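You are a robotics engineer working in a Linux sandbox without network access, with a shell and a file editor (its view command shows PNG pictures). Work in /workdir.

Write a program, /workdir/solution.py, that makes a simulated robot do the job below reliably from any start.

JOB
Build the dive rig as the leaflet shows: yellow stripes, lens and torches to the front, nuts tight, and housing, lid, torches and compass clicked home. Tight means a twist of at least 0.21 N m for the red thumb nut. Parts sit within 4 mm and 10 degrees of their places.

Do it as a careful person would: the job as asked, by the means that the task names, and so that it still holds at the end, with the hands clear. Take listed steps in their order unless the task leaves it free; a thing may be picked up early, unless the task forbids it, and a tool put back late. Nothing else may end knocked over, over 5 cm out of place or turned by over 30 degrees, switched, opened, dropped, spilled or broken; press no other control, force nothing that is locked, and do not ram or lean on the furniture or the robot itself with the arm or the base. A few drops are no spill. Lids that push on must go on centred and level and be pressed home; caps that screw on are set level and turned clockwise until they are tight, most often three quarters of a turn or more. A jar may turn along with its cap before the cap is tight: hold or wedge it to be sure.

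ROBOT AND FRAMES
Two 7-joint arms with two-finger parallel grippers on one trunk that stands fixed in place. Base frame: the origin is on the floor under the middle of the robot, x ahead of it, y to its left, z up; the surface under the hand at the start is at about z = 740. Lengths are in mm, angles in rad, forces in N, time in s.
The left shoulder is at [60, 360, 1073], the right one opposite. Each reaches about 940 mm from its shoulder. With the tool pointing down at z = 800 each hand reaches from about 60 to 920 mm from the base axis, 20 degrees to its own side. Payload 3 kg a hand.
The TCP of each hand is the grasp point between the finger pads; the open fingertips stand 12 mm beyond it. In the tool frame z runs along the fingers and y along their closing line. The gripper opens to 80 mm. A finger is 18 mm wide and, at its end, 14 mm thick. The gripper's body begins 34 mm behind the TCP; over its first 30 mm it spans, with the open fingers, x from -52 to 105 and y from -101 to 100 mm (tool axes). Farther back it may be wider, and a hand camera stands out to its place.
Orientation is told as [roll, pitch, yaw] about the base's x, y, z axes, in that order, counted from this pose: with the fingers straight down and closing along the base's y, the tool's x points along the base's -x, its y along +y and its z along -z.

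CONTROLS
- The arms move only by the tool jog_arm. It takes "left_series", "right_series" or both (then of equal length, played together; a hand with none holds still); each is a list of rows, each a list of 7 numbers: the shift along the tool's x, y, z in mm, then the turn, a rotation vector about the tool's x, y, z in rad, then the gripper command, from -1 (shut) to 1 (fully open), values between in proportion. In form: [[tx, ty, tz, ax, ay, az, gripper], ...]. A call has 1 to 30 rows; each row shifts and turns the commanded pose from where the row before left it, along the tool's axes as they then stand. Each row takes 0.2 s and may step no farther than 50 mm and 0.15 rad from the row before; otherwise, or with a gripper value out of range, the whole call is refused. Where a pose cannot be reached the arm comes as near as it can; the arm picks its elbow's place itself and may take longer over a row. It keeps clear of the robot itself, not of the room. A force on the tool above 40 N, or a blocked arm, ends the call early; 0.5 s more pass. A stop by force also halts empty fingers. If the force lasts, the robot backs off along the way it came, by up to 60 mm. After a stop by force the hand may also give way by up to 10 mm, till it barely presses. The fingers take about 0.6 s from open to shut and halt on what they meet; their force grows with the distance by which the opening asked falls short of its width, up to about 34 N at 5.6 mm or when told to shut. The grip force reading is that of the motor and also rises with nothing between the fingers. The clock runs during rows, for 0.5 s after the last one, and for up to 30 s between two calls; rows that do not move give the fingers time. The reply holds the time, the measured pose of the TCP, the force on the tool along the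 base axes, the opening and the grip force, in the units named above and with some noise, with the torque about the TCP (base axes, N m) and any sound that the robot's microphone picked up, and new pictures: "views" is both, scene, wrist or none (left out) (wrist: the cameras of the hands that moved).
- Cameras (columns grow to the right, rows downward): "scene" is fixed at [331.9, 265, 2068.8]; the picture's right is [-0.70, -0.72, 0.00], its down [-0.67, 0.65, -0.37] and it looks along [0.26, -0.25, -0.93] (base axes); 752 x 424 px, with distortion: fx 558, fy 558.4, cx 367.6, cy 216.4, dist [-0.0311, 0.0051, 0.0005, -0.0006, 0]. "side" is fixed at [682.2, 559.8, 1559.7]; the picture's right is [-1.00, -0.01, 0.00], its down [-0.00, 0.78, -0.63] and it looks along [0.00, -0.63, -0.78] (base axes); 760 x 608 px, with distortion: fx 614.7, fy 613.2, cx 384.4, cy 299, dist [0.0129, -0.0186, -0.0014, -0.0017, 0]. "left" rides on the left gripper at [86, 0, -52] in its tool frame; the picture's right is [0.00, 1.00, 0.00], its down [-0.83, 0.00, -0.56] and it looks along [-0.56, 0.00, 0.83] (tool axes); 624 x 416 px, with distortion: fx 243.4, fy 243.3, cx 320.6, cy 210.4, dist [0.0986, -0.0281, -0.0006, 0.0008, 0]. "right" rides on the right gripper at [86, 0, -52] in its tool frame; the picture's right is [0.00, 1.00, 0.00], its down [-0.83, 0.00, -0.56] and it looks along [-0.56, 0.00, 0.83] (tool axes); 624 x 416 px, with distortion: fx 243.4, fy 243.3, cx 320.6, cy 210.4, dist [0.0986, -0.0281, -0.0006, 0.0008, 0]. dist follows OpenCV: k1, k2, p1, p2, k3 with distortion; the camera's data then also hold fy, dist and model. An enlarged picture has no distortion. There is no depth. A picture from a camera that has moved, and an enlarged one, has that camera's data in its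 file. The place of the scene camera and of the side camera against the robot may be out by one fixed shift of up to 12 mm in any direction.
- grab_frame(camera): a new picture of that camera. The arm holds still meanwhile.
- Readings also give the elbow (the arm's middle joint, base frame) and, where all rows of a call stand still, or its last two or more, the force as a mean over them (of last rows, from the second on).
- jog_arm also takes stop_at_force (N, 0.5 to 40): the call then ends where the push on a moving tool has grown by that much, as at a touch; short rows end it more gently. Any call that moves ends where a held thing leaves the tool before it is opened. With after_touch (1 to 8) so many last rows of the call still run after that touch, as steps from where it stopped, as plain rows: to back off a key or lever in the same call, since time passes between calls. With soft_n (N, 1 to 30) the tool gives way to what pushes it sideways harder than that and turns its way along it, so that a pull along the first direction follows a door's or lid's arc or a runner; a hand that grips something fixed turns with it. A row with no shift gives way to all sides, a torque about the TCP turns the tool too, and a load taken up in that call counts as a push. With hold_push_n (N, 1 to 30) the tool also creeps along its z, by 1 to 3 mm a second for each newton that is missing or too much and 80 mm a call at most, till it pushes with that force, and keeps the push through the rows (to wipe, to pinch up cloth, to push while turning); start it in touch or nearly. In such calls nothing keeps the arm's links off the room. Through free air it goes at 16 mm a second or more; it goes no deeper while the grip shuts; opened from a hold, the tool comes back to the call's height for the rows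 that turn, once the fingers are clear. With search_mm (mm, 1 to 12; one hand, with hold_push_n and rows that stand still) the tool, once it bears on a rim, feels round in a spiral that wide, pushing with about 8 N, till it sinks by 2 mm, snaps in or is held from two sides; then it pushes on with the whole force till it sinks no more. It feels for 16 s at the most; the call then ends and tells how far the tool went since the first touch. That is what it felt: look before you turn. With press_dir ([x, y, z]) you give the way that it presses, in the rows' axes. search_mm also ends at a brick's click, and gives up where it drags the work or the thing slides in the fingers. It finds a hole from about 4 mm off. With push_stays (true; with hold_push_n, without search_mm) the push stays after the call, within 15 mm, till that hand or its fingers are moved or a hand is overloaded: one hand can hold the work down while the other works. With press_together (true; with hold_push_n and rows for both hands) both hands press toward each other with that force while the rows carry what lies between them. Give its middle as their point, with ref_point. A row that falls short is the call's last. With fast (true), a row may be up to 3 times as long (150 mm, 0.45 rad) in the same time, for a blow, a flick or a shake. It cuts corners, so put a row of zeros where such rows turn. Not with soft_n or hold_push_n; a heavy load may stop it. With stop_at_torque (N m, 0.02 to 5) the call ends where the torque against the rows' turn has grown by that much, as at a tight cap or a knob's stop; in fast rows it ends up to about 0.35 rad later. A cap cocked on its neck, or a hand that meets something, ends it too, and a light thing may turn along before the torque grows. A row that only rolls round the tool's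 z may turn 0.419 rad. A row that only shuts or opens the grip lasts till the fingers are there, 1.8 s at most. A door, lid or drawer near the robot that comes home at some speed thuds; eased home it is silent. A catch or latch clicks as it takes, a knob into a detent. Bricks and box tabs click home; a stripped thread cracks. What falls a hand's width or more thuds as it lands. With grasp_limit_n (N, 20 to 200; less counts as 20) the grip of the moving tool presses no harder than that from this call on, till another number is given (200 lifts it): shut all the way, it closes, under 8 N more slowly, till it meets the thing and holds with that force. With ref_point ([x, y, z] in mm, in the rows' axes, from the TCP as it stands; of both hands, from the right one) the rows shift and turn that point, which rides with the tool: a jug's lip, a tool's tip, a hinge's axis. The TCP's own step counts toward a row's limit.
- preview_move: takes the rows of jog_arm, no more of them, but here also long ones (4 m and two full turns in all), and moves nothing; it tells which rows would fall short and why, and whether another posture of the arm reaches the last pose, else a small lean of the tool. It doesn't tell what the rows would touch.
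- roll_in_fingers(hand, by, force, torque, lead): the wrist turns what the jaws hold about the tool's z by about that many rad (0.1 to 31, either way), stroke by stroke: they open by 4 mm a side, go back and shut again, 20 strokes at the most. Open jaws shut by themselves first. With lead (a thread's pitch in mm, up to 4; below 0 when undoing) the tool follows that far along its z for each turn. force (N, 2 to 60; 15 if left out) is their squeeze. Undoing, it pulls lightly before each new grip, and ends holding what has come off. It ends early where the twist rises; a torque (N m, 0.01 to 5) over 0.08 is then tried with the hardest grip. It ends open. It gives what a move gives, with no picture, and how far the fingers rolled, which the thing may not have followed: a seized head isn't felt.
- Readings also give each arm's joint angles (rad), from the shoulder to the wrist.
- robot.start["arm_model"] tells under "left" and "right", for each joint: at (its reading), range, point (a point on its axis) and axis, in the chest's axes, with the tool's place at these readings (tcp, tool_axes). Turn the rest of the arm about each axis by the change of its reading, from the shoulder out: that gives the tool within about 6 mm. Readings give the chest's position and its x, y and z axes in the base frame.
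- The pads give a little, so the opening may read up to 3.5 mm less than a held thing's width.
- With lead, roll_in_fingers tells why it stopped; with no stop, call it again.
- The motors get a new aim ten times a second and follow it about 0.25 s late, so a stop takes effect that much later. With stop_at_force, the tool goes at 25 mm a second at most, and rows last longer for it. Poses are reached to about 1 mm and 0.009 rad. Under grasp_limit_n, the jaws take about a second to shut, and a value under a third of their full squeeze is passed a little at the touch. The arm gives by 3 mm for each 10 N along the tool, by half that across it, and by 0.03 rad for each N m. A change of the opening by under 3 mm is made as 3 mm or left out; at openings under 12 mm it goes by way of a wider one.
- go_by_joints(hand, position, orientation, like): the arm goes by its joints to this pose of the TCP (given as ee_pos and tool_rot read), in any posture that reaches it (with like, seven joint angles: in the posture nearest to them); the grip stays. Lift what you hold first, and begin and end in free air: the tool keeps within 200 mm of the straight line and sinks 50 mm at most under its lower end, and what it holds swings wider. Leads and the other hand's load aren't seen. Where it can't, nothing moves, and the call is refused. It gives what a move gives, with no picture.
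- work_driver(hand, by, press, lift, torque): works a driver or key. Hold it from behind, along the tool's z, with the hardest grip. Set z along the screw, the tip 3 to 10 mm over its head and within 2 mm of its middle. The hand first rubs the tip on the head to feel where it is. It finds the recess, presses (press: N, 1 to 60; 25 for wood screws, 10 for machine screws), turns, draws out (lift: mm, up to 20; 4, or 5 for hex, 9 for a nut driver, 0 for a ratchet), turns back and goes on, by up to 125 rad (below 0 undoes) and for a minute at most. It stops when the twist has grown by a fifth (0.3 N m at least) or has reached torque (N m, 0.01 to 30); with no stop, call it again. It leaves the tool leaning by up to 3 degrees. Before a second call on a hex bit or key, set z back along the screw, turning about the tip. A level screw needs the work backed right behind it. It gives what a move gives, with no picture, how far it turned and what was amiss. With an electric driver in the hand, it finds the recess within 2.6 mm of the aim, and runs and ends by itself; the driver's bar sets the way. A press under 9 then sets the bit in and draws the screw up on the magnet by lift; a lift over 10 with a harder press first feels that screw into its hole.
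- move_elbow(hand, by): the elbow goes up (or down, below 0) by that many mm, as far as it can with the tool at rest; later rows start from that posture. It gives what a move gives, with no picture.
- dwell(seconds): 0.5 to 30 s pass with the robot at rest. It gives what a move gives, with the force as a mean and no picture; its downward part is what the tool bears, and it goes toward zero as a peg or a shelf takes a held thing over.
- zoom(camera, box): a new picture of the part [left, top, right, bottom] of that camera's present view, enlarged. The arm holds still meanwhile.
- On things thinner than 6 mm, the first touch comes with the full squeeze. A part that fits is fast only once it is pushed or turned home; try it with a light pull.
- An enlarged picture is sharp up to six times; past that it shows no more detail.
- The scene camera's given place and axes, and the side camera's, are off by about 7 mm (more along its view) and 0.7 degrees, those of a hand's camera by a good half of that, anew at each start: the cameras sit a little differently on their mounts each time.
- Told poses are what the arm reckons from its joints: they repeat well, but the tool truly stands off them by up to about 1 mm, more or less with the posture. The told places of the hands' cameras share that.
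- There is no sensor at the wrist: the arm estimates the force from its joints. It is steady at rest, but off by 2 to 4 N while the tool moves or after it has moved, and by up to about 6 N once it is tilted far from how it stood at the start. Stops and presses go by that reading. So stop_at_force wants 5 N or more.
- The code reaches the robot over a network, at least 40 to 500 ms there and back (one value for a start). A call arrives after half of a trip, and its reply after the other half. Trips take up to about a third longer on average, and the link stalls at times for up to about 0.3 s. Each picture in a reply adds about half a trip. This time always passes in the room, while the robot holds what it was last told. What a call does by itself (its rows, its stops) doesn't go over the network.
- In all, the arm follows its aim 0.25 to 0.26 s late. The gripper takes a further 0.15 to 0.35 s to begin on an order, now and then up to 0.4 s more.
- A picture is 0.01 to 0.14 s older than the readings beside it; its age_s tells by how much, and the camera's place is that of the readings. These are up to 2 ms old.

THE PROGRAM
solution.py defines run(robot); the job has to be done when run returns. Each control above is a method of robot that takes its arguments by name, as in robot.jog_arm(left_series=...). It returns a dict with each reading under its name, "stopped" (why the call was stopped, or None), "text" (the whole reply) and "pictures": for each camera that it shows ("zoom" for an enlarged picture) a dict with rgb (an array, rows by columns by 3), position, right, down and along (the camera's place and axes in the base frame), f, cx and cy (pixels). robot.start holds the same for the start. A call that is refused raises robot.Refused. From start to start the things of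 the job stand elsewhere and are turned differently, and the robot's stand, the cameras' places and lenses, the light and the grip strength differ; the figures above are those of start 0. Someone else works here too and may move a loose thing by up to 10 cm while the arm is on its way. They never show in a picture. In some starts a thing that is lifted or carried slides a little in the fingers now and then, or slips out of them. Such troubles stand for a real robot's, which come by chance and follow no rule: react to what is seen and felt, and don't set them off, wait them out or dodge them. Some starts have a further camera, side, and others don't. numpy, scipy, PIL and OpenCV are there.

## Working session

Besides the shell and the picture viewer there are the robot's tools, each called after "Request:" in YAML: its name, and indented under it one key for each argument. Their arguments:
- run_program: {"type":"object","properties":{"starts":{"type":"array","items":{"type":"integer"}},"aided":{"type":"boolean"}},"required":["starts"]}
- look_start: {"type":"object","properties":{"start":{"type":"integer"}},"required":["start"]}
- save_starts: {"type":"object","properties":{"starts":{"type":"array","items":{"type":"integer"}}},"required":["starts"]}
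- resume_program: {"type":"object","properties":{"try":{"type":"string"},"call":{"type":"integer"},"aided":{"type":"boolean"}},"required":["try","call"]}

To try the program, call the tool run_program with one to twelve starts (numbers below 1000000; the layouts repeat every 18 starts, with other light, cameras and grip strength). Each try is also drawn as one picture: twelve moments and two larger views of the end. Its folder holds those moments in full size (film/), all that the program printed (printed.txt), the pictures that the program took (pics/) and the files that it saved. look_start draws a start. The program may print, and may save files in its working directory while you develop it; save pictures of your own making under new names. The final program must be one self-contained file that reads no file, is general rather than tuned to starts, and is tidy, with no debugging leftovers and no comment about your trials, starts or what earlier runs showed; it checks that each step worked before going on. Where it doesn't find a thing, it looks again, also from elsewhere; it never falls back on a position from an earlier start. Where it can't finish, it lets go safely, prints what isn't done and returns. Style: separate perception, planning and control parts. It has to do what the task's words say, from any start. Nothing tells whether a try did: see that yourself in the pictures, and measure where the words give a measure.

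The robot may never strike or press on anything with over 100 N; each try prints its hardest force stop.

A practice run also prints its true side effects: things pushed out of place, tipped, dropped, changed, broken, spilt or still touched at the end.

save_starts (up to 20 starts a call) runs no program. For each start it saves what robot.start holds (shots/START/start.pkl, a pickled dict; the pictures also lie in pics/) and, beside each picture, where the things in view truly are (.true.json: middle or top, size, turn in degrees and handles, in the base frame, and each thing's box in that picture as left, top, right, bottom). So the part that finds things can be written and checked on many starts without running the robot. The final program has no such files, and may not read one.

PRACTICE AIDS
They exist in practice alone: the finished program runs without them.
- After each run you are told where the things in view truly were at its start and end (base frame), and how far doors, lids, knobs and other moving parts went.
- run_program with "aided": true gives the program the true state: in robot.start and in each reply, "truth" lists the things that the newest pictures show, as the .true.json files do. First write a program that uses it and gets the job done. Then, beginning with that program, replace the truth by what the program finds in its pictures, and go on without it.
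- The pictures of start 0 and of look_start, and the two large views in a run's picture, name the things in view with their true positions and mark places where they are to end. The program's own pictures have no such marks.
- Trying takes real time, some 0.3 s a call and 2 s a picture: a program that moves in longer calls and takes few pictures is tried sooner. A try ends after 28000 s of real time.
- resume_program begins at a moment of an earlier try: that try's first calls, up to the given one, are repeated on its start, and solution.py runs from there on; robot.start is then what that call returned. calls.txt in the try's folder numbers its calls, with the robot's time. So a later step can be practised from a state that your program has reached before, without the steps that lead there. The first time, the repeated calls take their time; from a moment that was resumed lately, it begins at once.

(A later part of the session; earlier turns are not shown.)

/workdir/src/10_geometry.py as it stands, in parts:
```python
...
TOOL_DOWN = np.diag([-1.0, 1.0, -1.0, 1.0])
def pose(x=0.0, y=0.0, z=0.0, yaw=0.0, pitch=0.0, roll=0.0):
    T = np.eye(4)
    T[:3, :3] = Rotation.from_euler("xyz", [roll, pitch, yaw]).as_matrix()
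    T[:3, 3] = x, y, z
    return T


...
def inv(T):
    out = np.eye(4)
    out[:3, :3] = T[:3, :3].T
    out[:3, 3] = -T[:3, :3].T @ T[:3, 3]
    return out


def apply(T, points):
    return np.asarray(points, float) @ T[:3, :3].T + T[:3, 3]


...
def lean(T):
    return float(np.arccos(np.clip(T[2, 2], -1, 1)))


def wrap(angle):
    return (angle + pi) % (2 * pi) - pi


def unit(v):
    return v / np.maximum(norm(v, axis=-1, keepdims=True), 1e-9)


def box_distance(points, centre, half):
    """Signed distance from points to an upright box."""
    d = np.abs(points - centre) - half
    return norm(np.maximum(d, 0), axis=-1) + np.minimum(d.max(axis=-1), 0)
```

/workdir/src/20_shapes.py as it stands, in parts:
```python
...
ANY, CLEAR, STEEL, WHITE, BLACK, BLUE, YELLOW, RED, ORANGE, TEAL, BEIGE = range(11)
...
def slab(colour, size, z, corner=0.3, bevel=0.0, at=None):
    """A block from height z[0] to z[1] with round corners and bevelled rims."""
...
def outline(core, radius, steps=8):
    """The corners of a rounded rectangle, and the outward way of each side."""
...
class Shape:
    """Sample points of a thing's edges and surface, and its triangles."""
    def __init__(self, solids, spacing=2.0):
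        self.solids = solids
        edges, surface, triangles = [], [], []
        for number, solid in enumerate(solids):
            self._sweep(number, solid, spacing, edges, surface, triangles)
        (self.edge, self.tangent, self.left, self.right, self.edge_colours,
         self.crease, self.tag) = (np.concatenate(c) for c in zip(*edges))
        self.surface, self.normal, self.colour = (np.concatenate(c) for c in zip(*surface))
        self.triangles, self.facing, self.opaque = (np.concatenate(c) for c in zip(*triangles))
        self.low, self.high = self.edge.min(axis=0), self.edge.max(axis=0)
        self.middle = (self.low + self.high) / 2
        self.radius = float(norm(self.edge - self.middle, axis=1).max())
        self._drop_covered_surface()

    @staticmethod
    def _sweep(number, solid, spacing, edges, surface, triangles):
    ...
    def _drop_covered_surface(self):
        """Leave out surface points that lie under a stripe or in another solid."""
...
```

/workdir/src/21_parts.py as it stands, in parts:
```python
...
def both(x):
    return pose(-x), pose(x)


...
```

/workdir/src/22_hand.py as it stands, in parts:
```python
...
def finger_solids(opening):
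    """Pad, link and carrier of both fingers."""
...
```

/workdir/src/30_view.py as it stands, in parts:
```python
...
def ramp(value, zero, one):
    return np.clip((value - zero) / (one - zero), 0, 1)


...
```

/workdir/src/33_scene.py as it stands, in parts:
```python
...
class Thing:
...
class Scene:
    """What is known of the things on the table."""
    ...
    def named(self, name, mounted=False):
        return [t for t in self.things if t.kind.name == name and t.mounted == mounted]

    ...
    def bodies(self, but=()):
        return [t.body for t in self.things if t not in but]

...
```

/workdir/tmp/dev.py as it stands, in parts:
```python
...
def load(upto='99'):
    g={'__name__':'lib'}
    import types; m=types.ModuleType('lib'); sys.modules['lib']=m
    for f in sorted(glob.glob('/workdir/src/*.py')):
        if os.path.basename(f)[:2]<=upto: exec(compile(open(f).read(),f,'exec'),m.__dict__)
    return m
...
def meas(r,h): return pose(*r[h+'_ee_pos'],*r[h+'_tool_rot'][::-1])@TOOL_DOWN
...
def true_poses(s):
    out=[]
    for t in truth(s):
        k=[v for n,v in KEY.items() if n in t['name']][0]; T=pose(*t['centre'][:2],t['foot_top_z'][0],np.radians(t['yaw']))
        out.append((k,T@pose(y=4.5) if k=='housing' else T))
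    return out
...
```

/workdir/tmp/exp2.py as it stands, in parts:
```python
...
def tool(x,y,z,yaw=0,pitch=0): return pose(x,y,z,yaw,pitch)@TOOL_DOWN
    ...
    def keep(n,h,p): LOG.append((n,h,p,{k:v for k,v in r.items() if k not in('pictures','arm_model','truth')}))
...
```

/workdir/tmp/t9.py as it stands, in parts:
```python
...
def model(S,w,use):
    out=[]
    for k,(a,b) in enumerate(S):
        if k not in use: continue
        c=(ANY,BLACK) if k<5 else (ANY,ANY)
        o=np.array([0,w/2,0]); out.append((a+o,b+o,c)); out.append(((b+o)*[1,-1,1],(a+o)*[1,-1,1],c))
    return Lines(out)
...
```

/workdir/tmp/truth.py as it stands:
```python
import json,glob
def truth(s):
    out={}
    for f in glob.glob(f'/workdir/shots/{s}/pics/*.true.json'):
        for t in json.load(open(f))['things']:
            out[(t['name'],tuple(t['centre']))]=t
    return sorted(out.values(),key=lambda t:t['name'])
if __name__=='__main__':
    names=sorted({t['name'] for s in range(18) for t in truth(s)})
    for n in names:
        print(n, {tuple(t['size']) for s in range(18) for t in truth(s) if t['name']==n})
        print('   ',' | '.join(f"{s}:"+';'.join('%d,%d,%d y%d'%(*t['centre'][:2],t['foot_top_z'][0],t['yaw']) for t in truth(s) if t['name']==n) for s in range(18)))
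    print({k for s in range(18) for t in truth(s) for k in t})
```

```bash
cd /workdir; cat > src/40_reach.py <<'E'


# ----------------------------------------------------------------------------
# Planning: what an arm reaches, and what the hand would touch
# ----------------------------------------------------------------------------

class Linkage:
    """An arm's joints, for telling which tool poses it reaches with the elbow up."""

    def __init__(self, model, chest):
        self.rest = np.array(model["at"])
        self.low, self.high = np.array(model["range"]).T
        self.points = apply(chest, model["point"])
        self.axes = unit(np.array(model["axis"]) @ chest[:3, :3].T)
        self.tcp = apply(chest, model["tcp"])
        self.tool_axes = np.array(model["tool_axes"]) @ chest[:3, :3].T
        self.side = np.sign(self.points[0, 1])

    def _chain(self, angles):
        """The tool's place and axes, and each joint's axis and point, for many postures."""
        R, shift, axes, points = np.tile(np.eye(3), (len(angles), 1, 1)), 0.0, [], []
        for k, turn in enumerate((angles - self.rest).T):
            axes.append(R @ self.axes[k])
            points.append(R @ self.points[k] + shift)
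            R = R @ Rotation.from_rotvec(turn[:, None] * self.axes[k]).as_matrix()
            shift = points[-1] - R @ self.points[k]
        return R @ self.tcp + shift, R @ self.tool_axes.T, np.stack(axes, 1), np.stack(points, 1)

    def postures(self, tools):
        """Joint angles for each tool pose, and by how many mm they miss it."""
        angles = np.tile(self.rest * [1, 1, 0, 1, 0, 1, 1], (len(tools), 1))
        freedom = np.array([1, 1, 0.15, 1, 1, 1, 0])
        for _ in range(22):
            tcp, R, axes, points = self._chain(angles)
            miss = np.c_[tools[:, :3, 3] - tcp, 200 * (tools[:, :3, 2] - R[:, :, 2])]
            J = np.concatenate([np.cross(axes, tcp[:, None] - points),
                                200 * np.cross(axes, R[:, None, :, 2])], axis=2) * freedom[:, None]
            step = np.linalg.solve(J @ J.swapaxes(1, 2) + 100 * np.eye(7), J @ miss[..., None])[..., 0]
            angles = angles + freedom * step / np.maximum(np.abs(step).max(axis=1, keepdims=True) / 0.3, 1)
        roll = np.arctan2((tools[:, :3, 0] * R[:, :, 1]).sum(axis=1), (tools[:, :3, 0] * R[:, :, 0]).sum(axis=1))
        middle = (self.low[6] + self.high[6]) / 2
        angles[:, 6] = middle + wrap(angles[:, 6] + np.sign(self.axes[6] @ self.tool_axes[2]) * roll - middle)
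        return angles, norm(miss, axis=1)

    def strain(self, tools):
        """A cost for each tool pose: 0 where it is easy, infinite where it is out of reach."""
        angles, miss = self.postures(tools)
        margin = np.minimum(angles - self.low, self.high - angles).min(axis=1)
        across = -self.side * tools[:, 1, 3]
        cost = 2 * ramp(angles[:, 3], 1.1, 0.65) + ramp(margin, 0.45, 0.15) + ramp(across, -100, 200)
        return np.where((miss < 1) & (angles[:, 3] > 0.65) & (margin > 0.15) & (across < 200), cost, np.inf)

    def turn_to(self, start, angles, goal):
        """The change of yaw from one tool pose to another that keeps the wrist in its range."""
        bearing = [np.arctan2(*(T[:2, 3] - self.points[0, :2])[::-1]) for T in (start, goal)]
        wrist = self.postures(goal[None])[0][0, 6] - angles[6]
        likely = bearing[1] - bearing[0] + np.sign(self.axes[6, 2]) * wrist
        return likely + wrap(bearings(goal)[3] - bearings(start)[3] - likely)


def tool_at(x, y, z, yaw=0.0, pitch=0.0, roll=0.0):
    return pose(x, y, z, yaw, pitch, roll) @ TOOL_DOWN


def bearings(tool):
    """The six numbers from which tool_at makes this pose."""
    return np.r_[tool[:3, 3], Rotation.from_matrix((tool @ TOOL_DOWN)[:3, :3]).as_euler("xyz")[::-1]]


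class Relief:
    """The height of what stands on the table, on a grid of millimetres.

    Each layer has a wider margin round things than the one before. The hand
    comes and goes straight up and down, so it is clear where it is above them.
    """
    MARGINS = (1.5, 3, 6, 12)
    CORNER, SIZE = np.array([150, -850]), np.array([1000, 1700])
    CLUTTER = 85.0

    def __init__(self, scene, but=()):
        top = np.zeros(self.SIZE, np.float32)
        for shape, T in scene.bodies(but) + [f.body for f in scene.fixtures]:
            points = apply(T, shape.skin)
            points = points[points[:, 2] > TABLE + TRAY_FLOOR + 0.5]
            np.maximum.at(top, self.cells(points), points[:, 2])
        top = cv2.morphologyEx(top, cv2.MORPH_CLOSE, np.ones((5, 5), np.uint8))
        self.layers = []
        for before, margin in zip((0,) + self.MARGINS, self.MARGINS):
            width = 2 * (int(margin + 0.5) - int(before + 0.5)) + 1
            top = cv2.dilate(top, cv2.getStructuringElement(cv2.MORPH_ELLIPSE, (width, width)))
            self.layers.append(top + margin / 2)
        self.floor = np.full(self.SIZE, TABLE, np.float32)
        sides = []
        for tray in scene.fixtures[:2]:
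            rim = apply(tray.pose, np.c_[outline(tray.kind.shape.high[:2], 0, 1)[0], np.zeros(8)])
            cv2.fillConvexPoly(self.floor, np.int32(self.cells(rim))[::-1].T.copy(), TABLE + TRAY_FLOOR)
            sides.extend(self.cells(rim)[1])
        for beyond in (np.s_[:, :min(sides) - 15], np.s_[:, max(sides) + 15:]):
            for layer in self.layers[2:]:
                layer[beyond] = np.maximum(layer[beyond], TABLE + self.CLUTTER)

    def cells(self, points):
        return tuple(np.clip(np.rint(points[:, :2] - self.CORNER).astype(int), 0, self.SIZE - 1).T)

    def lack(self, points, over_floor):
        """For each layer, how far these points would have to rise to be clear."""
        cells = self.cells(points)
        floor = (self.floor[cells] + over_floor - points[:, 2]).max()
        return np.array([max((layer[cells] - points[:, 2]).max(), floor) for layer in self.layers])

    def hand_lack(self, tool, opening):
        """The lack of the fingers and that of the rest of the hand."""
        return np.array([self.lack(apply(tool, finger_points(opening)), 1.0),
                         self.lack(apply(tool, hand_points()), 6.0)])

    @staticmethod
    def crowding(lack):
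        """The cost of the margins that the hand does not keep."""
        weights = np.array([[np.inf, 2.0, 0.8, 0.3], [np.inf, 4.0, 1.5, 0.6]])
        return float(weights[lack > 1e-3].sum())

    def cruise(self, way, opening, load):
        """The least height of the TCP at which hand and load pass over things all along a way."""
        points = np.concatenate([finger_points(opening)[::3], hand_points()[::2], load])
        return max(T[2, 3] + self.lack(apply(T, points), 15.0)[-1] for T in way) + 12
E
cat >> src/22_hand.py <<'E'


# Palm, its thick middle, plug, camera, the camera's bracket, flange and wrist.
HAND_SOLIDS = [
    slab(ANY, (40, 203), (-100, -34), 8), slab(ANY, (64, 130), (-110, -62), 25),
    slab(ANY, (34, 38), (-82, -42), at=pose(-35)), slab(ANY, (35, 28), (-72, -34), at=pose(87.5)),
    slab(ANY, (70, 28), (-110, -58), at=pose(50)), slab(ANY, (96, 96), (-170, -110), 48),
    slab(ANY, (120, 120), (-280, -170), 60)]


@lru_cache(maxsize=None)
def hand_points():
    return np.concatenate([Shape(HAND_SOLIDS[:5], 3.2).shell, Shape(HAND_SOLIDS[5:], 5.0).shell])


@lru_cache(maxsize=None)
def finger_points(opening):
    return Shape(finger_solids(opening), 2.0).shell


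def distance_to(solids, points):
    """The least distance from points to solids of upright walls."""
    least = np.inf
    for solid in solids:
        radius, z = np.array(solid.profile, float).T
        local = apply(inv(solid.at), points)
        out = box_distance(local[:, :2], 0, np.array(solid.core)) - radius.max()
        least = min(least, box_distance(np.c_[out, local[:, 2]], [-1e3, z.mean()], [1e3, np.ptp(z) / 2]).min())
    return least
E
python - <<'E'
s=open('/workdir/src/20_shapes.py').read()
s=s.replace('''        self._drop_covered_surface()

''','''        self.skin = np.concatenate([self.edge, self.surface])
        self.shell = np.concatenate([self.edge[self.crease], self.surface])
        self._drop_covered_surface()

''',1)
open('/workdir/src/20_shapes.py','w').write(s)
E
cd tmp; cat > t18.py <<'E'
from dev import *
import time
np.set_printoptions(precision=2,suppress=True,linewidth=170)
st=pickle.load(open('/workdir/shots/0/start.pkl','rb'))
chest=np.eye(4); chest[:3,:3]=np.array(st['chest axes']).T; chest[:3,3]=st['chest position']
L={h:Linkage(st['arm_model'][h],chest) for h in ('left','right')}
seen=set()
for n,h,p,r in pickle.load(open('/workdir/runs/008_start0/log.pkl','rb')):
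    if h+'_ee_pos' not in r or (h,r['t']) in seen: continue
    seen.add((h,r['t']))
    if len(seen)%4: continue
    T=meas(r,h); q,m=L[h].postures(T[None]); print(h[0],bearings(T).round(1),q[0],np.array(r[h+'_joint angles'])-q[0],m.round(1),L[h].strain(T[None]))
t=time.time(); L['left'].strain(np.tile(T,(500,1,1))); print(time.time()-t, len(hand_points()),len(finger_points(40)))
for h in L:
  print(h,[ (y,round(float(L[h].strain(tool_at(460,0,800,np.radians(y),.3)[None])[0]),1)) for y in range(-180,180,30)])
for p in (0,-.2,-.4): print(p,[round(float(L['left'].strain(tool_at(x,360,760,0,p)[None])[0]),1) for x in range(760,960,20)])
E
python t18.py
```

```text
r [464.2  17.6 966.5  -0.6   0.2   0. ] [0.69 0.17 0.01 2.13 0.24 0.91 1.15] [-0.06 -0.    0.06  0.   -0.01 -0.    0.01] [0.] [0.39]
r [466.6 -61.4 956.8   1.2  -0.   -0. ] [ 0.62  0.03  0.01  2.36 -0.01  0.75 -0.56] [-0.09  0.    0.09 -0.   -0.    0.    0.  ] [0.] [0.13]
l [470.1  21.7 966.3  -0.8   0.2   0. ] [ 0.69  0.18  0.01  2.08 -0.02  1.08 -0.08] [-0.09 -0.    0.1   0.   -0.02 -0.    0.01] [0.] [0.26]
l [466.3 -60.7 957.    1.2   0.   -0. ] [ 0.79  0.24  0.01  2.06 -0.    0.84  2.  ] [-0.03  0.    0.04  0.   -0.01 -0.    0.01] [0.] [inf]
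r [ 745.7 -262.7  892.3    0.    -0.3   -0. ] [ 0.14  0.54 -0.    1.89 -0.11  0.41  0.23] [-0.01 -0.    0.    0.   -0.   -0.    0.  ] [0.] [0.]
r [ 598.9 -257.5  866.     0.    -0.3    0. ] [ 0.16  0.29 -0.    2.41 -0.29  0.15  0.43] [-0.01  0.    0.   -0.   -0.    0.    0.  ] [0.] [0.]
r [ 540.8 -291.4  865.4    0.    -0.3    0. ] [ 0.09  0.17 -0.01  2.62 -0.35  0.06  0.43] [-0.13  0.    0.11 -0.01 -0.11  0.01  0.09] [0.] [0.1]
r [ 528.8 -195.1  875.7    0.    -0.3    0. ] [ 0.28  0.16  0.    2.56 -0.55  0.15  0.81] [-0.28  0.01  0.26 -0.02 -0.14  0.03  0.1 ] [0.] [0.]
r [ 618.4 -407.2  903.8    0.    -0.3   -0. ] [-0.07  0.22 -0.    2.39  0.11  0.23 -0.19] [-0.48  0.02  0.44 -0.01 -0.35  0.01  0.25] [0.] [0.]
r [ 535.9 -407.9  878.2    0.    -0.3   -0. ] [-0.06  0.11 -0.    2.65  0.25  0.08 -0.32] [-0.56  0.02  0.48  0.   -0.41 -0.    0.31] [0.] [0.22]
r [ 520.6 -319.7  959.     0.    -0.3   -0. ] [ 0.08 -0.17  0.    2.7  -0.09  0.3   0.16] [-0.3  -0.01  0.32 -0.    0.16 -0.   -0.11] [0.] [0.37]
l [684.8 285.5 893.1  -0.   -0.2   0. ] [ 0.13  0.42 -0.01  2.04 -0.04  0.53  0.15] [ 1.12  0.67 -1.31 -0.1   1.3   0.51 -0.74] [0.] [0.]
l [622.5 283.8 896.7   0.   -0.2  -0. ] [ 0.14  0.27 -0.    2.27 -0.04  0.46  0.18] [ 1.33  1.1  -1.53 -0.12  1.56  0.85 -0.85] [0.] [0.]
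l [570.9 274.7 883.9   0.   -0.2  -0. ] [ 0.17  0.18 -0.    2.44 -0.05  0.36  0.22] [ 1.46  1.11 -1.5  -0.13  1.57  0.86 -0.91] [0.] [0.]
l [578.8 173.5 890.1   0.   -0.2   0. ] [ 0.35  0.24 -0.    2.32 -0.12  0.44  0.46] [ 1.38  1.   -1.47 -0.12  1.55  0.73 -0.91] [0.] [0.]
l [667.1 150.4 887.9   0.   -0.2  -0. ] [ 0.34  0.46 -0.    1.98 -0.1   0.55  0.43] [ 1.13  0.78 -1.38 -0.1   1.46  0.6  -0.78] [0.] [0.]
l [728.5 202.  942.9   0.   -0.1  -0. ] [ 0.24  0.49 -0.    1.77 -0.05  0.74  0.28] [ 1.02  0.88 -1.55 -0.1   1.48  0.65 -0.68] [0.] [0.]
l [556.1 239.7 986.4   0.   -0.2   0. ] [ 0.25 -0.06 -0.    2.42 -0.07  0.63  0.31] [ 1.47  1.51 -1.79 -0.12  1.49  0.89 -0.9 ] [0.] [0.]
0.030535459518432617 6778 1324
left [(-180, 0.3), (-150, 0.3), (-120, 0.3), (-90, 0.3), (-60, 0.3), (-30, 0.3), (0, 0.3), (30, 0.3), (60, 0.3), (90, 0.3), (120, inf), (150, 0.3)]
right [(-180, 0.3), (-150, 0.3), (-120, inf), (-90, 0.3), (-60, 0.3), (-30, 0.3), (0, 0.3), (30, 0.3), (60, 0.3), (90, 0.3), (120, 0.3), (150, 0.3)]
0 [0.0, 0.0, 0.0, 0.0, 0.8, inf, inf, inf, inf, inf]
-0.2 [0.0, 0.0, 0.0, 0.0, 0.0, 0.0, 1.0, inf, inf, inf]
-0.4 [0.0, 0.0, 0.0, 0.0, 0.0, 0.0, 0.0, 0.5, 2.4, inf]
```

```bash
cd /workdir; python - <<'E'
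import pickle
L=pickle.load(open('runs/008_start0/log.pkl','rb'))
r=[r for n,h,p,r in L if 'right_ee_pos' in r][3]; print(list(r)); print(r['text'][:900])
E
grep -rhi -m2 "stopped\|push\|click\|thud" runs/00[2-7]*/printed.txt | cut -c1-330 | head -8
```

```text
['stopped', 'text', 't', 'left_ee_pos', 'left_tool_rot', 'left_ft_force', 'left_wrist_torque', 'left_width', 'left_grip_force', 'left_joint angles', 'left_elbow', 'right_ee_pos', 'right_tool_rot', 'right_ft_force', 'right_wrist_torque', 'right_width', 'right_grip_force', 'right_joint angles', 'right_elbow', "right joints allow a turn about the tool's z of", 'chest position', 'chest axes']
t: 39.3
left_ee_pos: [499.8, 349.4, 1050.2]
left_tool_rot: [-0.002, 0.002, 0.002]
left_ft_force: [1.5, -1.2, 0.8]
left_wrist_torque: [0.07, 0.1, 0.08]
left_width: 80.0
left_grip_force: 0.0
left_joint angles: [0.159, -0.3, -0.129, 2.449, -0.044, 0.993, 0.059]
left_elbow: [47.0, 373.0, 1398.9]
right_ee_pos: [464.2, 17.6, 966.5]
right_tool_rot: [0.001, 0.197, -0.6]
right_ft_force: [0.9, 0.7, -1.3]
right_wrist_torque: [-0.06, 0.24, -0.1]
right_width: 79.6
right_grip_force: 0.1
right_joint angles: [0.634, 0.169, 0.072, 2.131, 0.229, 0.904, 1.157]
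right_elbow: [165.0, -276.2, 1370.9]
right joints allow a turn about the tool's z of: [0.873, -4.887]
chest position: [-0.0, -0.1, 1073.0]
chest axes: [[1.0, 0.0, 0.0], [0.0, 1.0, 0.0], [0.0, 0.0, 1.0]]
dict_keys(['stopped', 'text', 't', 'left_ee_pos', 'left_tool_rot', 'left_ft_force', 'left_wrist_torque', 'left_width', 'left_grip_force', 'left_joint angles', 'left_elbow', 'right_ee_pos', 'right_tool_rot', 'right_ft_force', 'right_wrist_torque', 'right_width', 'right_grip_force', 'right_joint angles', 'right_elbow', "left joint
```

```bash
cd /workdir; cat > src/41_grasps.py <<'E'


# ----------------------------------------------------------------------------
# Planning: grasps
# ----------------------------------------------------------------------------

PAD_MIDDLE = 3.5
WIDEST = 80
ACROSS, ALONG = (0.0,), (pi / 2,)
ALL_ROUND = tuple(np.arange(12) * pi / 12)

# Where the pads may hold a thing: its width there, the headings of the closing
# line (0: along the thing's y) and the pads' middle as lists of x, y and z, best first.
PINCHES = {
    "base": [(48, ACROSS, (0, 5, -5, 10, -10), (4,), (19.8, 21, 22.2))],
    "housing": [(38, ACROSS, (0, 3, -3, 6, -6), (0,), (29, 32, 34.5))],
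    "camera": [(26, ACROSS, (0, 6, -6, 12, -12), (0,), (37, 40, 30, 22)),
               (64, ALONG, (0,), (0,), (37, 40, 30, 22))],
    "lid": [(38, ACROSS, (0, 4, -4, 8, -8), (0,), (9.8, 11.2, 12.5, 13.5))],
    "filter": [(4, ACROSS, (0, 5, -5, 10, -10), (0,), (38.5, 40.5, 35))],
    "weight": [(46, ACROSS, (0,), (0,), (9.8, 11.2, 12.5, 13.5))],
    "grip": [(29.4, ACROSS, (0,), (0,), (76, 79, 70))],
    "bar": [(35.8, ACROSS, (0, 8, -8, 16, -16), (0,), (6, 8, 9.8, 11))],
    "nut": [(29.8, ACROSS, (0,), (0,), (11, 12.5, 14))],
    "compass": [(29.8, ALL_ROUND, (0,), (0,), (15, 16.5, 17.5))],
    "float": [(35.8, ACROSS, (0,), (0,), (32, 36, 26))],
    "torch": [(29.8, ALONG, (0,), (2, 6), (44, 47))],
}


@dataclass(eq=False)
class Grasp:
    """The tool's pose in the frame of the thing that it holds."""
    kind: Kind
    tool: np.ndarray
    width: float
    cost: float = 0.0

    @cached_property
    def fouling(self):
        """The cost of the hand's nearness to the thing itself."""
        points = apply(inv(self.tool), self.kind.shape.skin)
        fingers = distance_to(finger_solids(self.width + 2), points)
        hand = distance_to(HAND_SOLIDS, points)
        return 4 * ramp(hand, 9, 2) + ramp(fingers, 0.8, 0.3) if fingers > 0.3 and hand > 2 else np.inf


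@lru_cache(maxsize=None)
def grasps(kind):
    found = []
    for width, headings, xs, ys, zs in PINCHES[kind.name]:
        flips = (0, pi) if kind.turns == 1 else (0,)
        for x, y, (rank, z), yaw, flip, pitch in product(xs, ys, enumerate(zs), headings, flips,
                                                         np.arange(-21, 21) * 0.15):
            tool = pose(x, y, z, yaw + flip, pitch) @ TOOL_DOWN @ pose(z=-PAD_MIDDLE)
            cost = 0.07 * (abs(x) + abs(y - ys[0])) + 0.25 * rank + 0.02 * max(width - 50, 0)
            found.append(Grasp(kind, tool, width, cost))
    return found


def symmetries(kind):
    """The turns of a thing that leave it the same."""
    count = kind.turns or 24
    return np.array([pose(yaw=2 * pi * k / count) for k in range(count)])


def tilt(tools):
    """How far tools lean from pointing straight down."""
    return np.arccos(np.clip(-tools[..., 2, 2], -1, 1))


@dataclass
class Pick:
    """How to take a thing: the tool's pose in its frame, and the fingers' opening before."""
    tool: np.ndarray
    opening: float
    cost: float


@dataclass
class Place:
    """Where a thing comes to rest, and how far above that the fingers let go."""
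    goal: np.ndarray
    drop: float
    cost: float


@dataclass
class Transfer:
    arm: object
    grasp: Grasp
    pick: Pick
    place: Place
    cost: float


class Planner:
    """Plans how one thing gets from where it is to another place."""
    LET_GO = 8

    def __init__(self, scene, thing, but=()):
        self.kind, self.thing = thing.kind, thing
        self.relief = Relief(scene, but=[thing, *but])
        self.turns = symmetries(thing.kind)

    def picks(self, start, grasp, strains):
        openings = [(min(round(grasp.width + extra), WIDEST), cost) for extra, cost in ((16, 0), (7, 1))]
        for turn, strain in zip(self.turns, strains):
            for opening, cost in openings if strain < np.inf else ():
                crowding = Relief.crowding(self.relief.hand_lack(start @ turn @ grasp.tool, opening))
                yield Pick(turn @ grasp.tool, opening, strain + cost + crowding)
                if crowding < 1:
                    break

    def places(self, goal, tool, width, slide, strains):
        """Ways to set down what the tool holds; it may slide down the last bit by itself."""
        for turn, strain in zip(self.turns, strains):
            if strain < np.inf:
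                lack = self.relief.hand_lack(goal @ turn @ tool, min(round(width + self.LET_GO), WIDEST))
                for drop in {0.0, *lack[(lack > 0) & (lack < slide)]}:
                    yield Place(goal @ turn, drop, strain + Relief.crowding(lack - drop) + 0.05 * drop)

    def strains(self, arm, T, tools):
        """The strain of each tool pose (in the thing's frame) at each of the thing's turns."""
        poses = (T @ self.turns[None] @ np.asarray(tools)[:, None]).reshape(-1, 4, 4)
        strain = np.full(len(poses), np.inf)
        level = np.abs(poses[:, 2, 1]) < 0.45
        strain[level] = arm.linkage.strain(poses[level]) + 0.1 * np.abs(poses[level, 0, 1])
        return strain.reshape(len(tools), -1)

    def transfer(self, arms, goal, slide=0.0, most_tilt=1.1, start=None):
        """The best way to bring the thing to the goal in one grasp, or None."""
        start = self.thing.pose if start is None else start
        tools = np.array([g.tool for g in grasps(self.kind)])
        first, last = tilt(start @ self.turns[:, None] @ tools).min(axis=0), tilt(goal @ tools)
        limit = min(0.62 + lean(inv(start) @ goal), 1.1)
        usable = np.flatnonzero((first < limit) & (last < min(limit, most_tilt)))
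        options = []
        for arm in arms if len(usable) else ():
            for k, here, there in zip(usable, self.strains(arm, start, tools[usable]),
                                      self.strains(arm, goal, tools[usable])):
                own = grasps(self.kind)[k].cost + 1.2 * (first[k] + last[k])
                options.append((own + here.min() + there.min(), own, arm, grasps(self.kind)[k], here, there))
        best = Transfer(None, None, None, None, np.inf)
        for least, own, arm, grasp, here, there in sorted(options, key=lambda option: option[0]):
            if least >= best.cost:
                break
            if least + grasp.fouling >= best.cost:
                continue
            place = cheapest(self.places(goal, grasp.tool, grasp.width, slide, there))
            pick = place and cheapest(self.picks(start, grasp, here))
            if pick and own + grasp.fouling + pick.cost + place.cost < best.cost:
                place.goal = place.goal @ grasp.tool @ inv(pick.tool)
                best = Transfer(arm, grasp, pick, place, own + grasp.fouling + pick.cost + place.cost)
        return best if best.arm else None

    def place_held(self, arm, tool, width, goal, slide):
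        """The best way to bring the thing to the goal as the hand now holds it, or None."""
        return cheapest(self.places(goal, tool, width, slide, self.strains(arm, goal, [tool])[0]))

    def has_room(self, T):
        """Whether the thing could stand at this pose on the bare table."""
        points = apply(T, self.kind.shape.skin)
        cells = self.relief.cells(points)
        return max(self.relief.layers[-1][cells].max(), self.relief.floor[cells].max()) < TABLE + 1


def cheapest(options):
    return min((option for option in options if option.cost < np.inf), key=lambda o: o.cost, default=None)
E
cat > src/42_steps.py <<'E'


# ----------------------------------------------------------------------------
# Planning: the steps of the leaflet
# ----------------------------------------------------------------------------

@dataclass(eq=False)
class Step:
    """A part's seat in the frame of the part that carries it.

    entry is the height over the seat at which the two first meet; slide is how
    far the part may slide down by itself where the hand cannot follow.
    """
    part: str
    carrier: str
    seat: np.ndarray
    entry: float
    slide: float = 0.0
    clicks: bool = False
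    screws: bool = False


STEPS = [
    Step("housing", "base", pose(y=4, z=10), 8, clicks=True),
    Step("camera", "housing", pose(z=4), 34, slide=16),
    Step("lid", "housing", pose(z=38), 10, clicks=True),
    Step("filter", "housing", pose(y=-23.5, z=12.7), 23.1, slide=19),
    *[Step("weight", "base", T @ pose(z=10), 120.5, slide=90) for T in both(POST)],
    *[Step("grip", "base", T @ pose(z=22), 108.5, slide=8) for T in both(POST)],
    Step("bar", "base", pose(z=106), 24.5),
    *[Step("nut", "base", T @ pose(z=114), 16.5, screws=True) for T in both(POST)],
    Step("compass", "bar", pose(z=3), 5, clicks=True),
    *[Step("float", "bar", T @ pose(z=8), 27) for T in both(PIN)],
    *[Step("torch", "bar", T, 8, clicks=True) for T in both(SOCKET)],
]
E
cat > tmp/t19.py <<'E'
from dev import *
import time,types
st=pickle.load(open('/workdir/shots/0/start.pkl','rb'))
chest=np.eye(4); chest[:3,:3]=np.array(st['chest axes']).T; chest[:3,3]=st['chest position']
arms=[types.SimpleNamespace(side=h,linkage=Linkage(st['arm_model'][h],chest)) for h in ('left','right')]
def scene_of(s):
    F,Tn=pickle.load(open(f'/workdir/tmp/scene{s}.pkl','rb')); sc=Scene(); sc.fixtures=[Thing(KINDS[n],T) for n,T in F]
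    sc.things=[Thing(KINDS[n],T) for n,T in Tn if n in('compass','bar')]
    sc.things+=[Thing(KINDS[n],T) for n,T in true_poses(s) if n!='bar' or not sc.named('bar')]
    return sc
def show(name,p,t):
    if not p: return name[:4]+' NONE'
    b=bearings(t.pose@p.pick.tool); c=bearings(p.place.goal@p.pick.tool)
    return '%s %s c%.1f(%.1f,%.1f,%.1f) p%.2f'%(name[:4],p.arm.side[0],p.cost,p.grasp.fouling,p.pick.cost,p.place.cost,c[4])+(' d%.0f'%p.place.drop if p.place.drop else '')
if __name__=='__main__':
  for s in map(int,sys.argv[1:]):
    sc=scene_of(s); t0=time.time(); base=sc.named('base')[0]; out=[]
    goal=pose(sc.fixtures[0].pose[0,3]-250,0,740,-pi/2); p=Planner(sc,base).transfer(arms,goal); out.append(show('base',p,base)); base.pose=goal; base.mounted=True
    for step in STEPS:
        goal=sc.named(step.carrier,True)[0].pose@step.seat
        ps=[(Planner(sc,t).transfer(arms,goal,step.slide,0.05 if step.screws else 1.1),t) for t in sc.named(step.part)]
        p,t=min(ps,key=lambda a:a[0].cost if a[0] else 99); out.append(show(step.part,p,t)); t.pose=goal; t.mounted=True
    print(s,'%.0fs'%(time.time()-t0),' | '.join(out))
E
cd tmp; python t16.py 0 1 2 4 8 9 11 12 14 16 17 | grep -o "^[0-9]* \|[a-z]*:[^ ]* MISS\|[a-z]*:[^ ]*BAD" | tr '\n' ' '; echo; python t19.py 0 1 2
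```

```text
0    1    2    bar: MISS 4    base: MISS bar: MISS 8    bar:0.57!BAD 9    11    12    grip:0.97 MISS 14    bar:0.45!BAD 16    base: MISS 17    bar: MISS 
0 19s base NONE | hous l c5.1(0.0,1.0,2.5) p0.30 | came l c3.4(0.6,0.1,1.8) p0.30 d15 | lid l c4.6(0.0,0.4,2.1) p0.45 | filt l c2.4(0.0,0.1,1.6) p0.30 d17 | weig l c4.1(0.0,0.1,4.0) p0.00 d79 | weig l c6.5(0.0,0.6,4.6) p-0.30 d79 | grip l c0.1(0.0,0.1,0.1) p0.00 d1 | grip l c0.8(0.0,0.1,0.7) p0.00 d1 | bar r c5.1(0.4,4.2,0.4) p0.00 | nut r c1.2(0.0,0.0,1.0) p0.00 | nut r c0.7(0.0,0.1,0.4) p0.00 | comp r c1.2(0.0,0.0,0.7) p0.00 | floa r c0.5(0.0,0.0,0.5) p0.00 | floa r c0.2(0.0,0.0,0.2) p0.00 | torc r c1.0(0.0,0.0,0.8) p0.00 | torc r c0.0(0.0,0.0,0.0) p0.00
1 9s base NONE | hous l c4.0(0.0,0.1,2.5) p0.30 | came l c4.9(0.0,0.0,3.2) p0.60 d15 | lid l c6.4(0.0,2.2,2.1) p0.45 | filt l c2.4(0.0,0.1,1.6) p0.30 d17 | weig l c4.0(0.0,0.1,4.0) p0.00 d79 | weig l c5.4(0.0,0.1,4.6) p-0.15 d79 | grip l c0.1(0.0,0.0,0.1) p0.00 d1 | grip l c1.1(0.0,0.0,0.8) p-0.15 d3 | bar r c3.7(0.4,2.4,0.4) p0.00 | nut r c1.2(0.0,0.0,1.0) p0.00 | nut r c1.0(0.0,0.4,0.4) p0.00 | comp r c1.5(0.0,0.3,0.7) p0.00 | floa r c0.5(0.0,0.0,0.5) p0.00 | floa r c0.2(0.0,0.0,0.2) p0.00 | torc r c1.0(0.0,0.0,0.8) p0.00 | torc r c0.3(0.0,0.3,0.0) p0.00
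2 7s base NONE | hous NONE | came l c3.4(0.6,0.1,1.8) p0.30 d15 | lid l c5.6(0.0,1.4,2.1) p0.45 | filt l c2.4(0.0,0.1,1.6) p0.30 d17 | weig l c5.3(0.0,0.7,4.0) p-0.15 d79 | weig l c6.8(0.0,2.2,4.6) p0.00 d79 | grip l c0.1(0.0,0.0,0.1) p0.00 d1 | grip l c0.7(0.0,0.0,0.7) p0.00 d1 | bar NONE | nut r c1.2(0.0,0.0,1.0) p0.00 | nut r c1.0(0.0,0.4,0.4) p0.00 | comp r c1.2(0.0,0.0,0.7) p0.00 | floa r c0.6(0.0,0.1,0.5) p0.00 | floa r c0.2(0.0,0.0,0.2) p0.00 | torc r c1.0(0.0,0.0,0.8) p0.00 | torc r c0.2(0.0,0.0,0.2) p0.00
```

```bash
cd /workdir/tmp; cat > t20.py <<'E'
from dev import *
k=KINDS['base']
for g in grasps(k):
    b=bearings(g.tool)
    if tilt(g.tool)<.62 and abs(b[3])<.1 and b[4]>0.1:
        pad=apply(g.tool,[0,0,3.5])
        if pad[2]<22 or pad[0]<0: continue
        pts=apply(inv(g.tool),k.shape.skin)
        print(pad.round(1),round(b[4],2),'fing %.1f'%distance_to(finger_solids(50),pts),[round(distance_to([s],pts),1) for s in HAND_SOLIDS])
E
python t20.py
```

```text
[ 0.   4.  22.2] 0.15 fing 0.8 [np.float64(38.3), np.float64(39.4), np.float64(22.8), np.float64(-9.6), np.float64(12.2), np.float64(23.2), np.float64(54.4)]
[ 0.   4.  22.2] 0.3 fing 0.8 [np.float64(34.1), np.float64(23.9), np.float64(12.1), np.float64(-1.6), np.float64(24.0), np.float64(4.7), np.float64(42.0)]
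[ 0.   4.  22.2] 0.45 fing 0.2 [np.float64(24.0), np.float64(8.8), np.float64(3.0), np.float64(8.8), np.float64(37.2), np.float64(-15.0), np.float64(34.7)]
[ 0.   4.  22.2] 0.6 fing 0.2 [np.float64(12.1), np.float64(-2.4), np.float64(-2.7), np.float64(21.5), np.float64(36.3), np.float64(-29.4), np.float64(30.6)]
[ 5.   4.  22.2] 0.15 fing 0.8 [np.float64(38.3), np.float64(34.4), np.float64(17.8), np.float64(-5.2), np.float64(17.2), np.float64(18.2), np.float64(54.3)]
[ 5.   4.  22.2] 0.3 fing 0.8 [np.float64(32.4), np.float64(18.9), np.float64(7.1), np.float64(2.8), np.float64(29.0), np.float64(-0.1), np.float64(43.5)]
[ 5.   4.  22.2] 0.45 fing 0.3 [np.float64(19.0), np.float64(3.9), np.float64(-1.1), np.float64(13.8), np.float64(42.2), np.float64(-19.3), np.float64(36.9)]
[ 5.   4.  22.2] 0.6 fing -0.2 [np.float64(7.1), np.float64(-5.8), np.float64(-6.2), np.float64(26.5), np.float64(31.3), np.float64(-26.6), np.float64(33.4)]
[10.   4.  22.2] 0.15 fing 0.8 [np.float64(38.3), np.float64(29.4), np.float64(12.8), np.float64(-0.9), np.float64(22.2), np.float64(13.3), np.float64(54.3)]
[10.   4.  22.2] 0.3 fing 0.8 [np.float64(27.4), np.float64(13.9), np.float64(2.1), np.float64(7.8), np.float64(34.0), np.float64(-4.9), np.float64(45.0)]
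[10.   4.  22.2] 0.45 fing 0.4 [np.float64(14.0), np.float64(-0.4), np.float64(-4.8), np.float64(18.8), np.float64(42.2), np.float64(-19.9), np.float64(39.1)]
[10.   4.  22.2] 0.6 fing -0.0 [np.float64(2.2), np.float64(-9.6), np.float64(-10.0), np.float64(31.5), np.float64(26.3), np.float64(-23.8), np.float64(36.2)]
```

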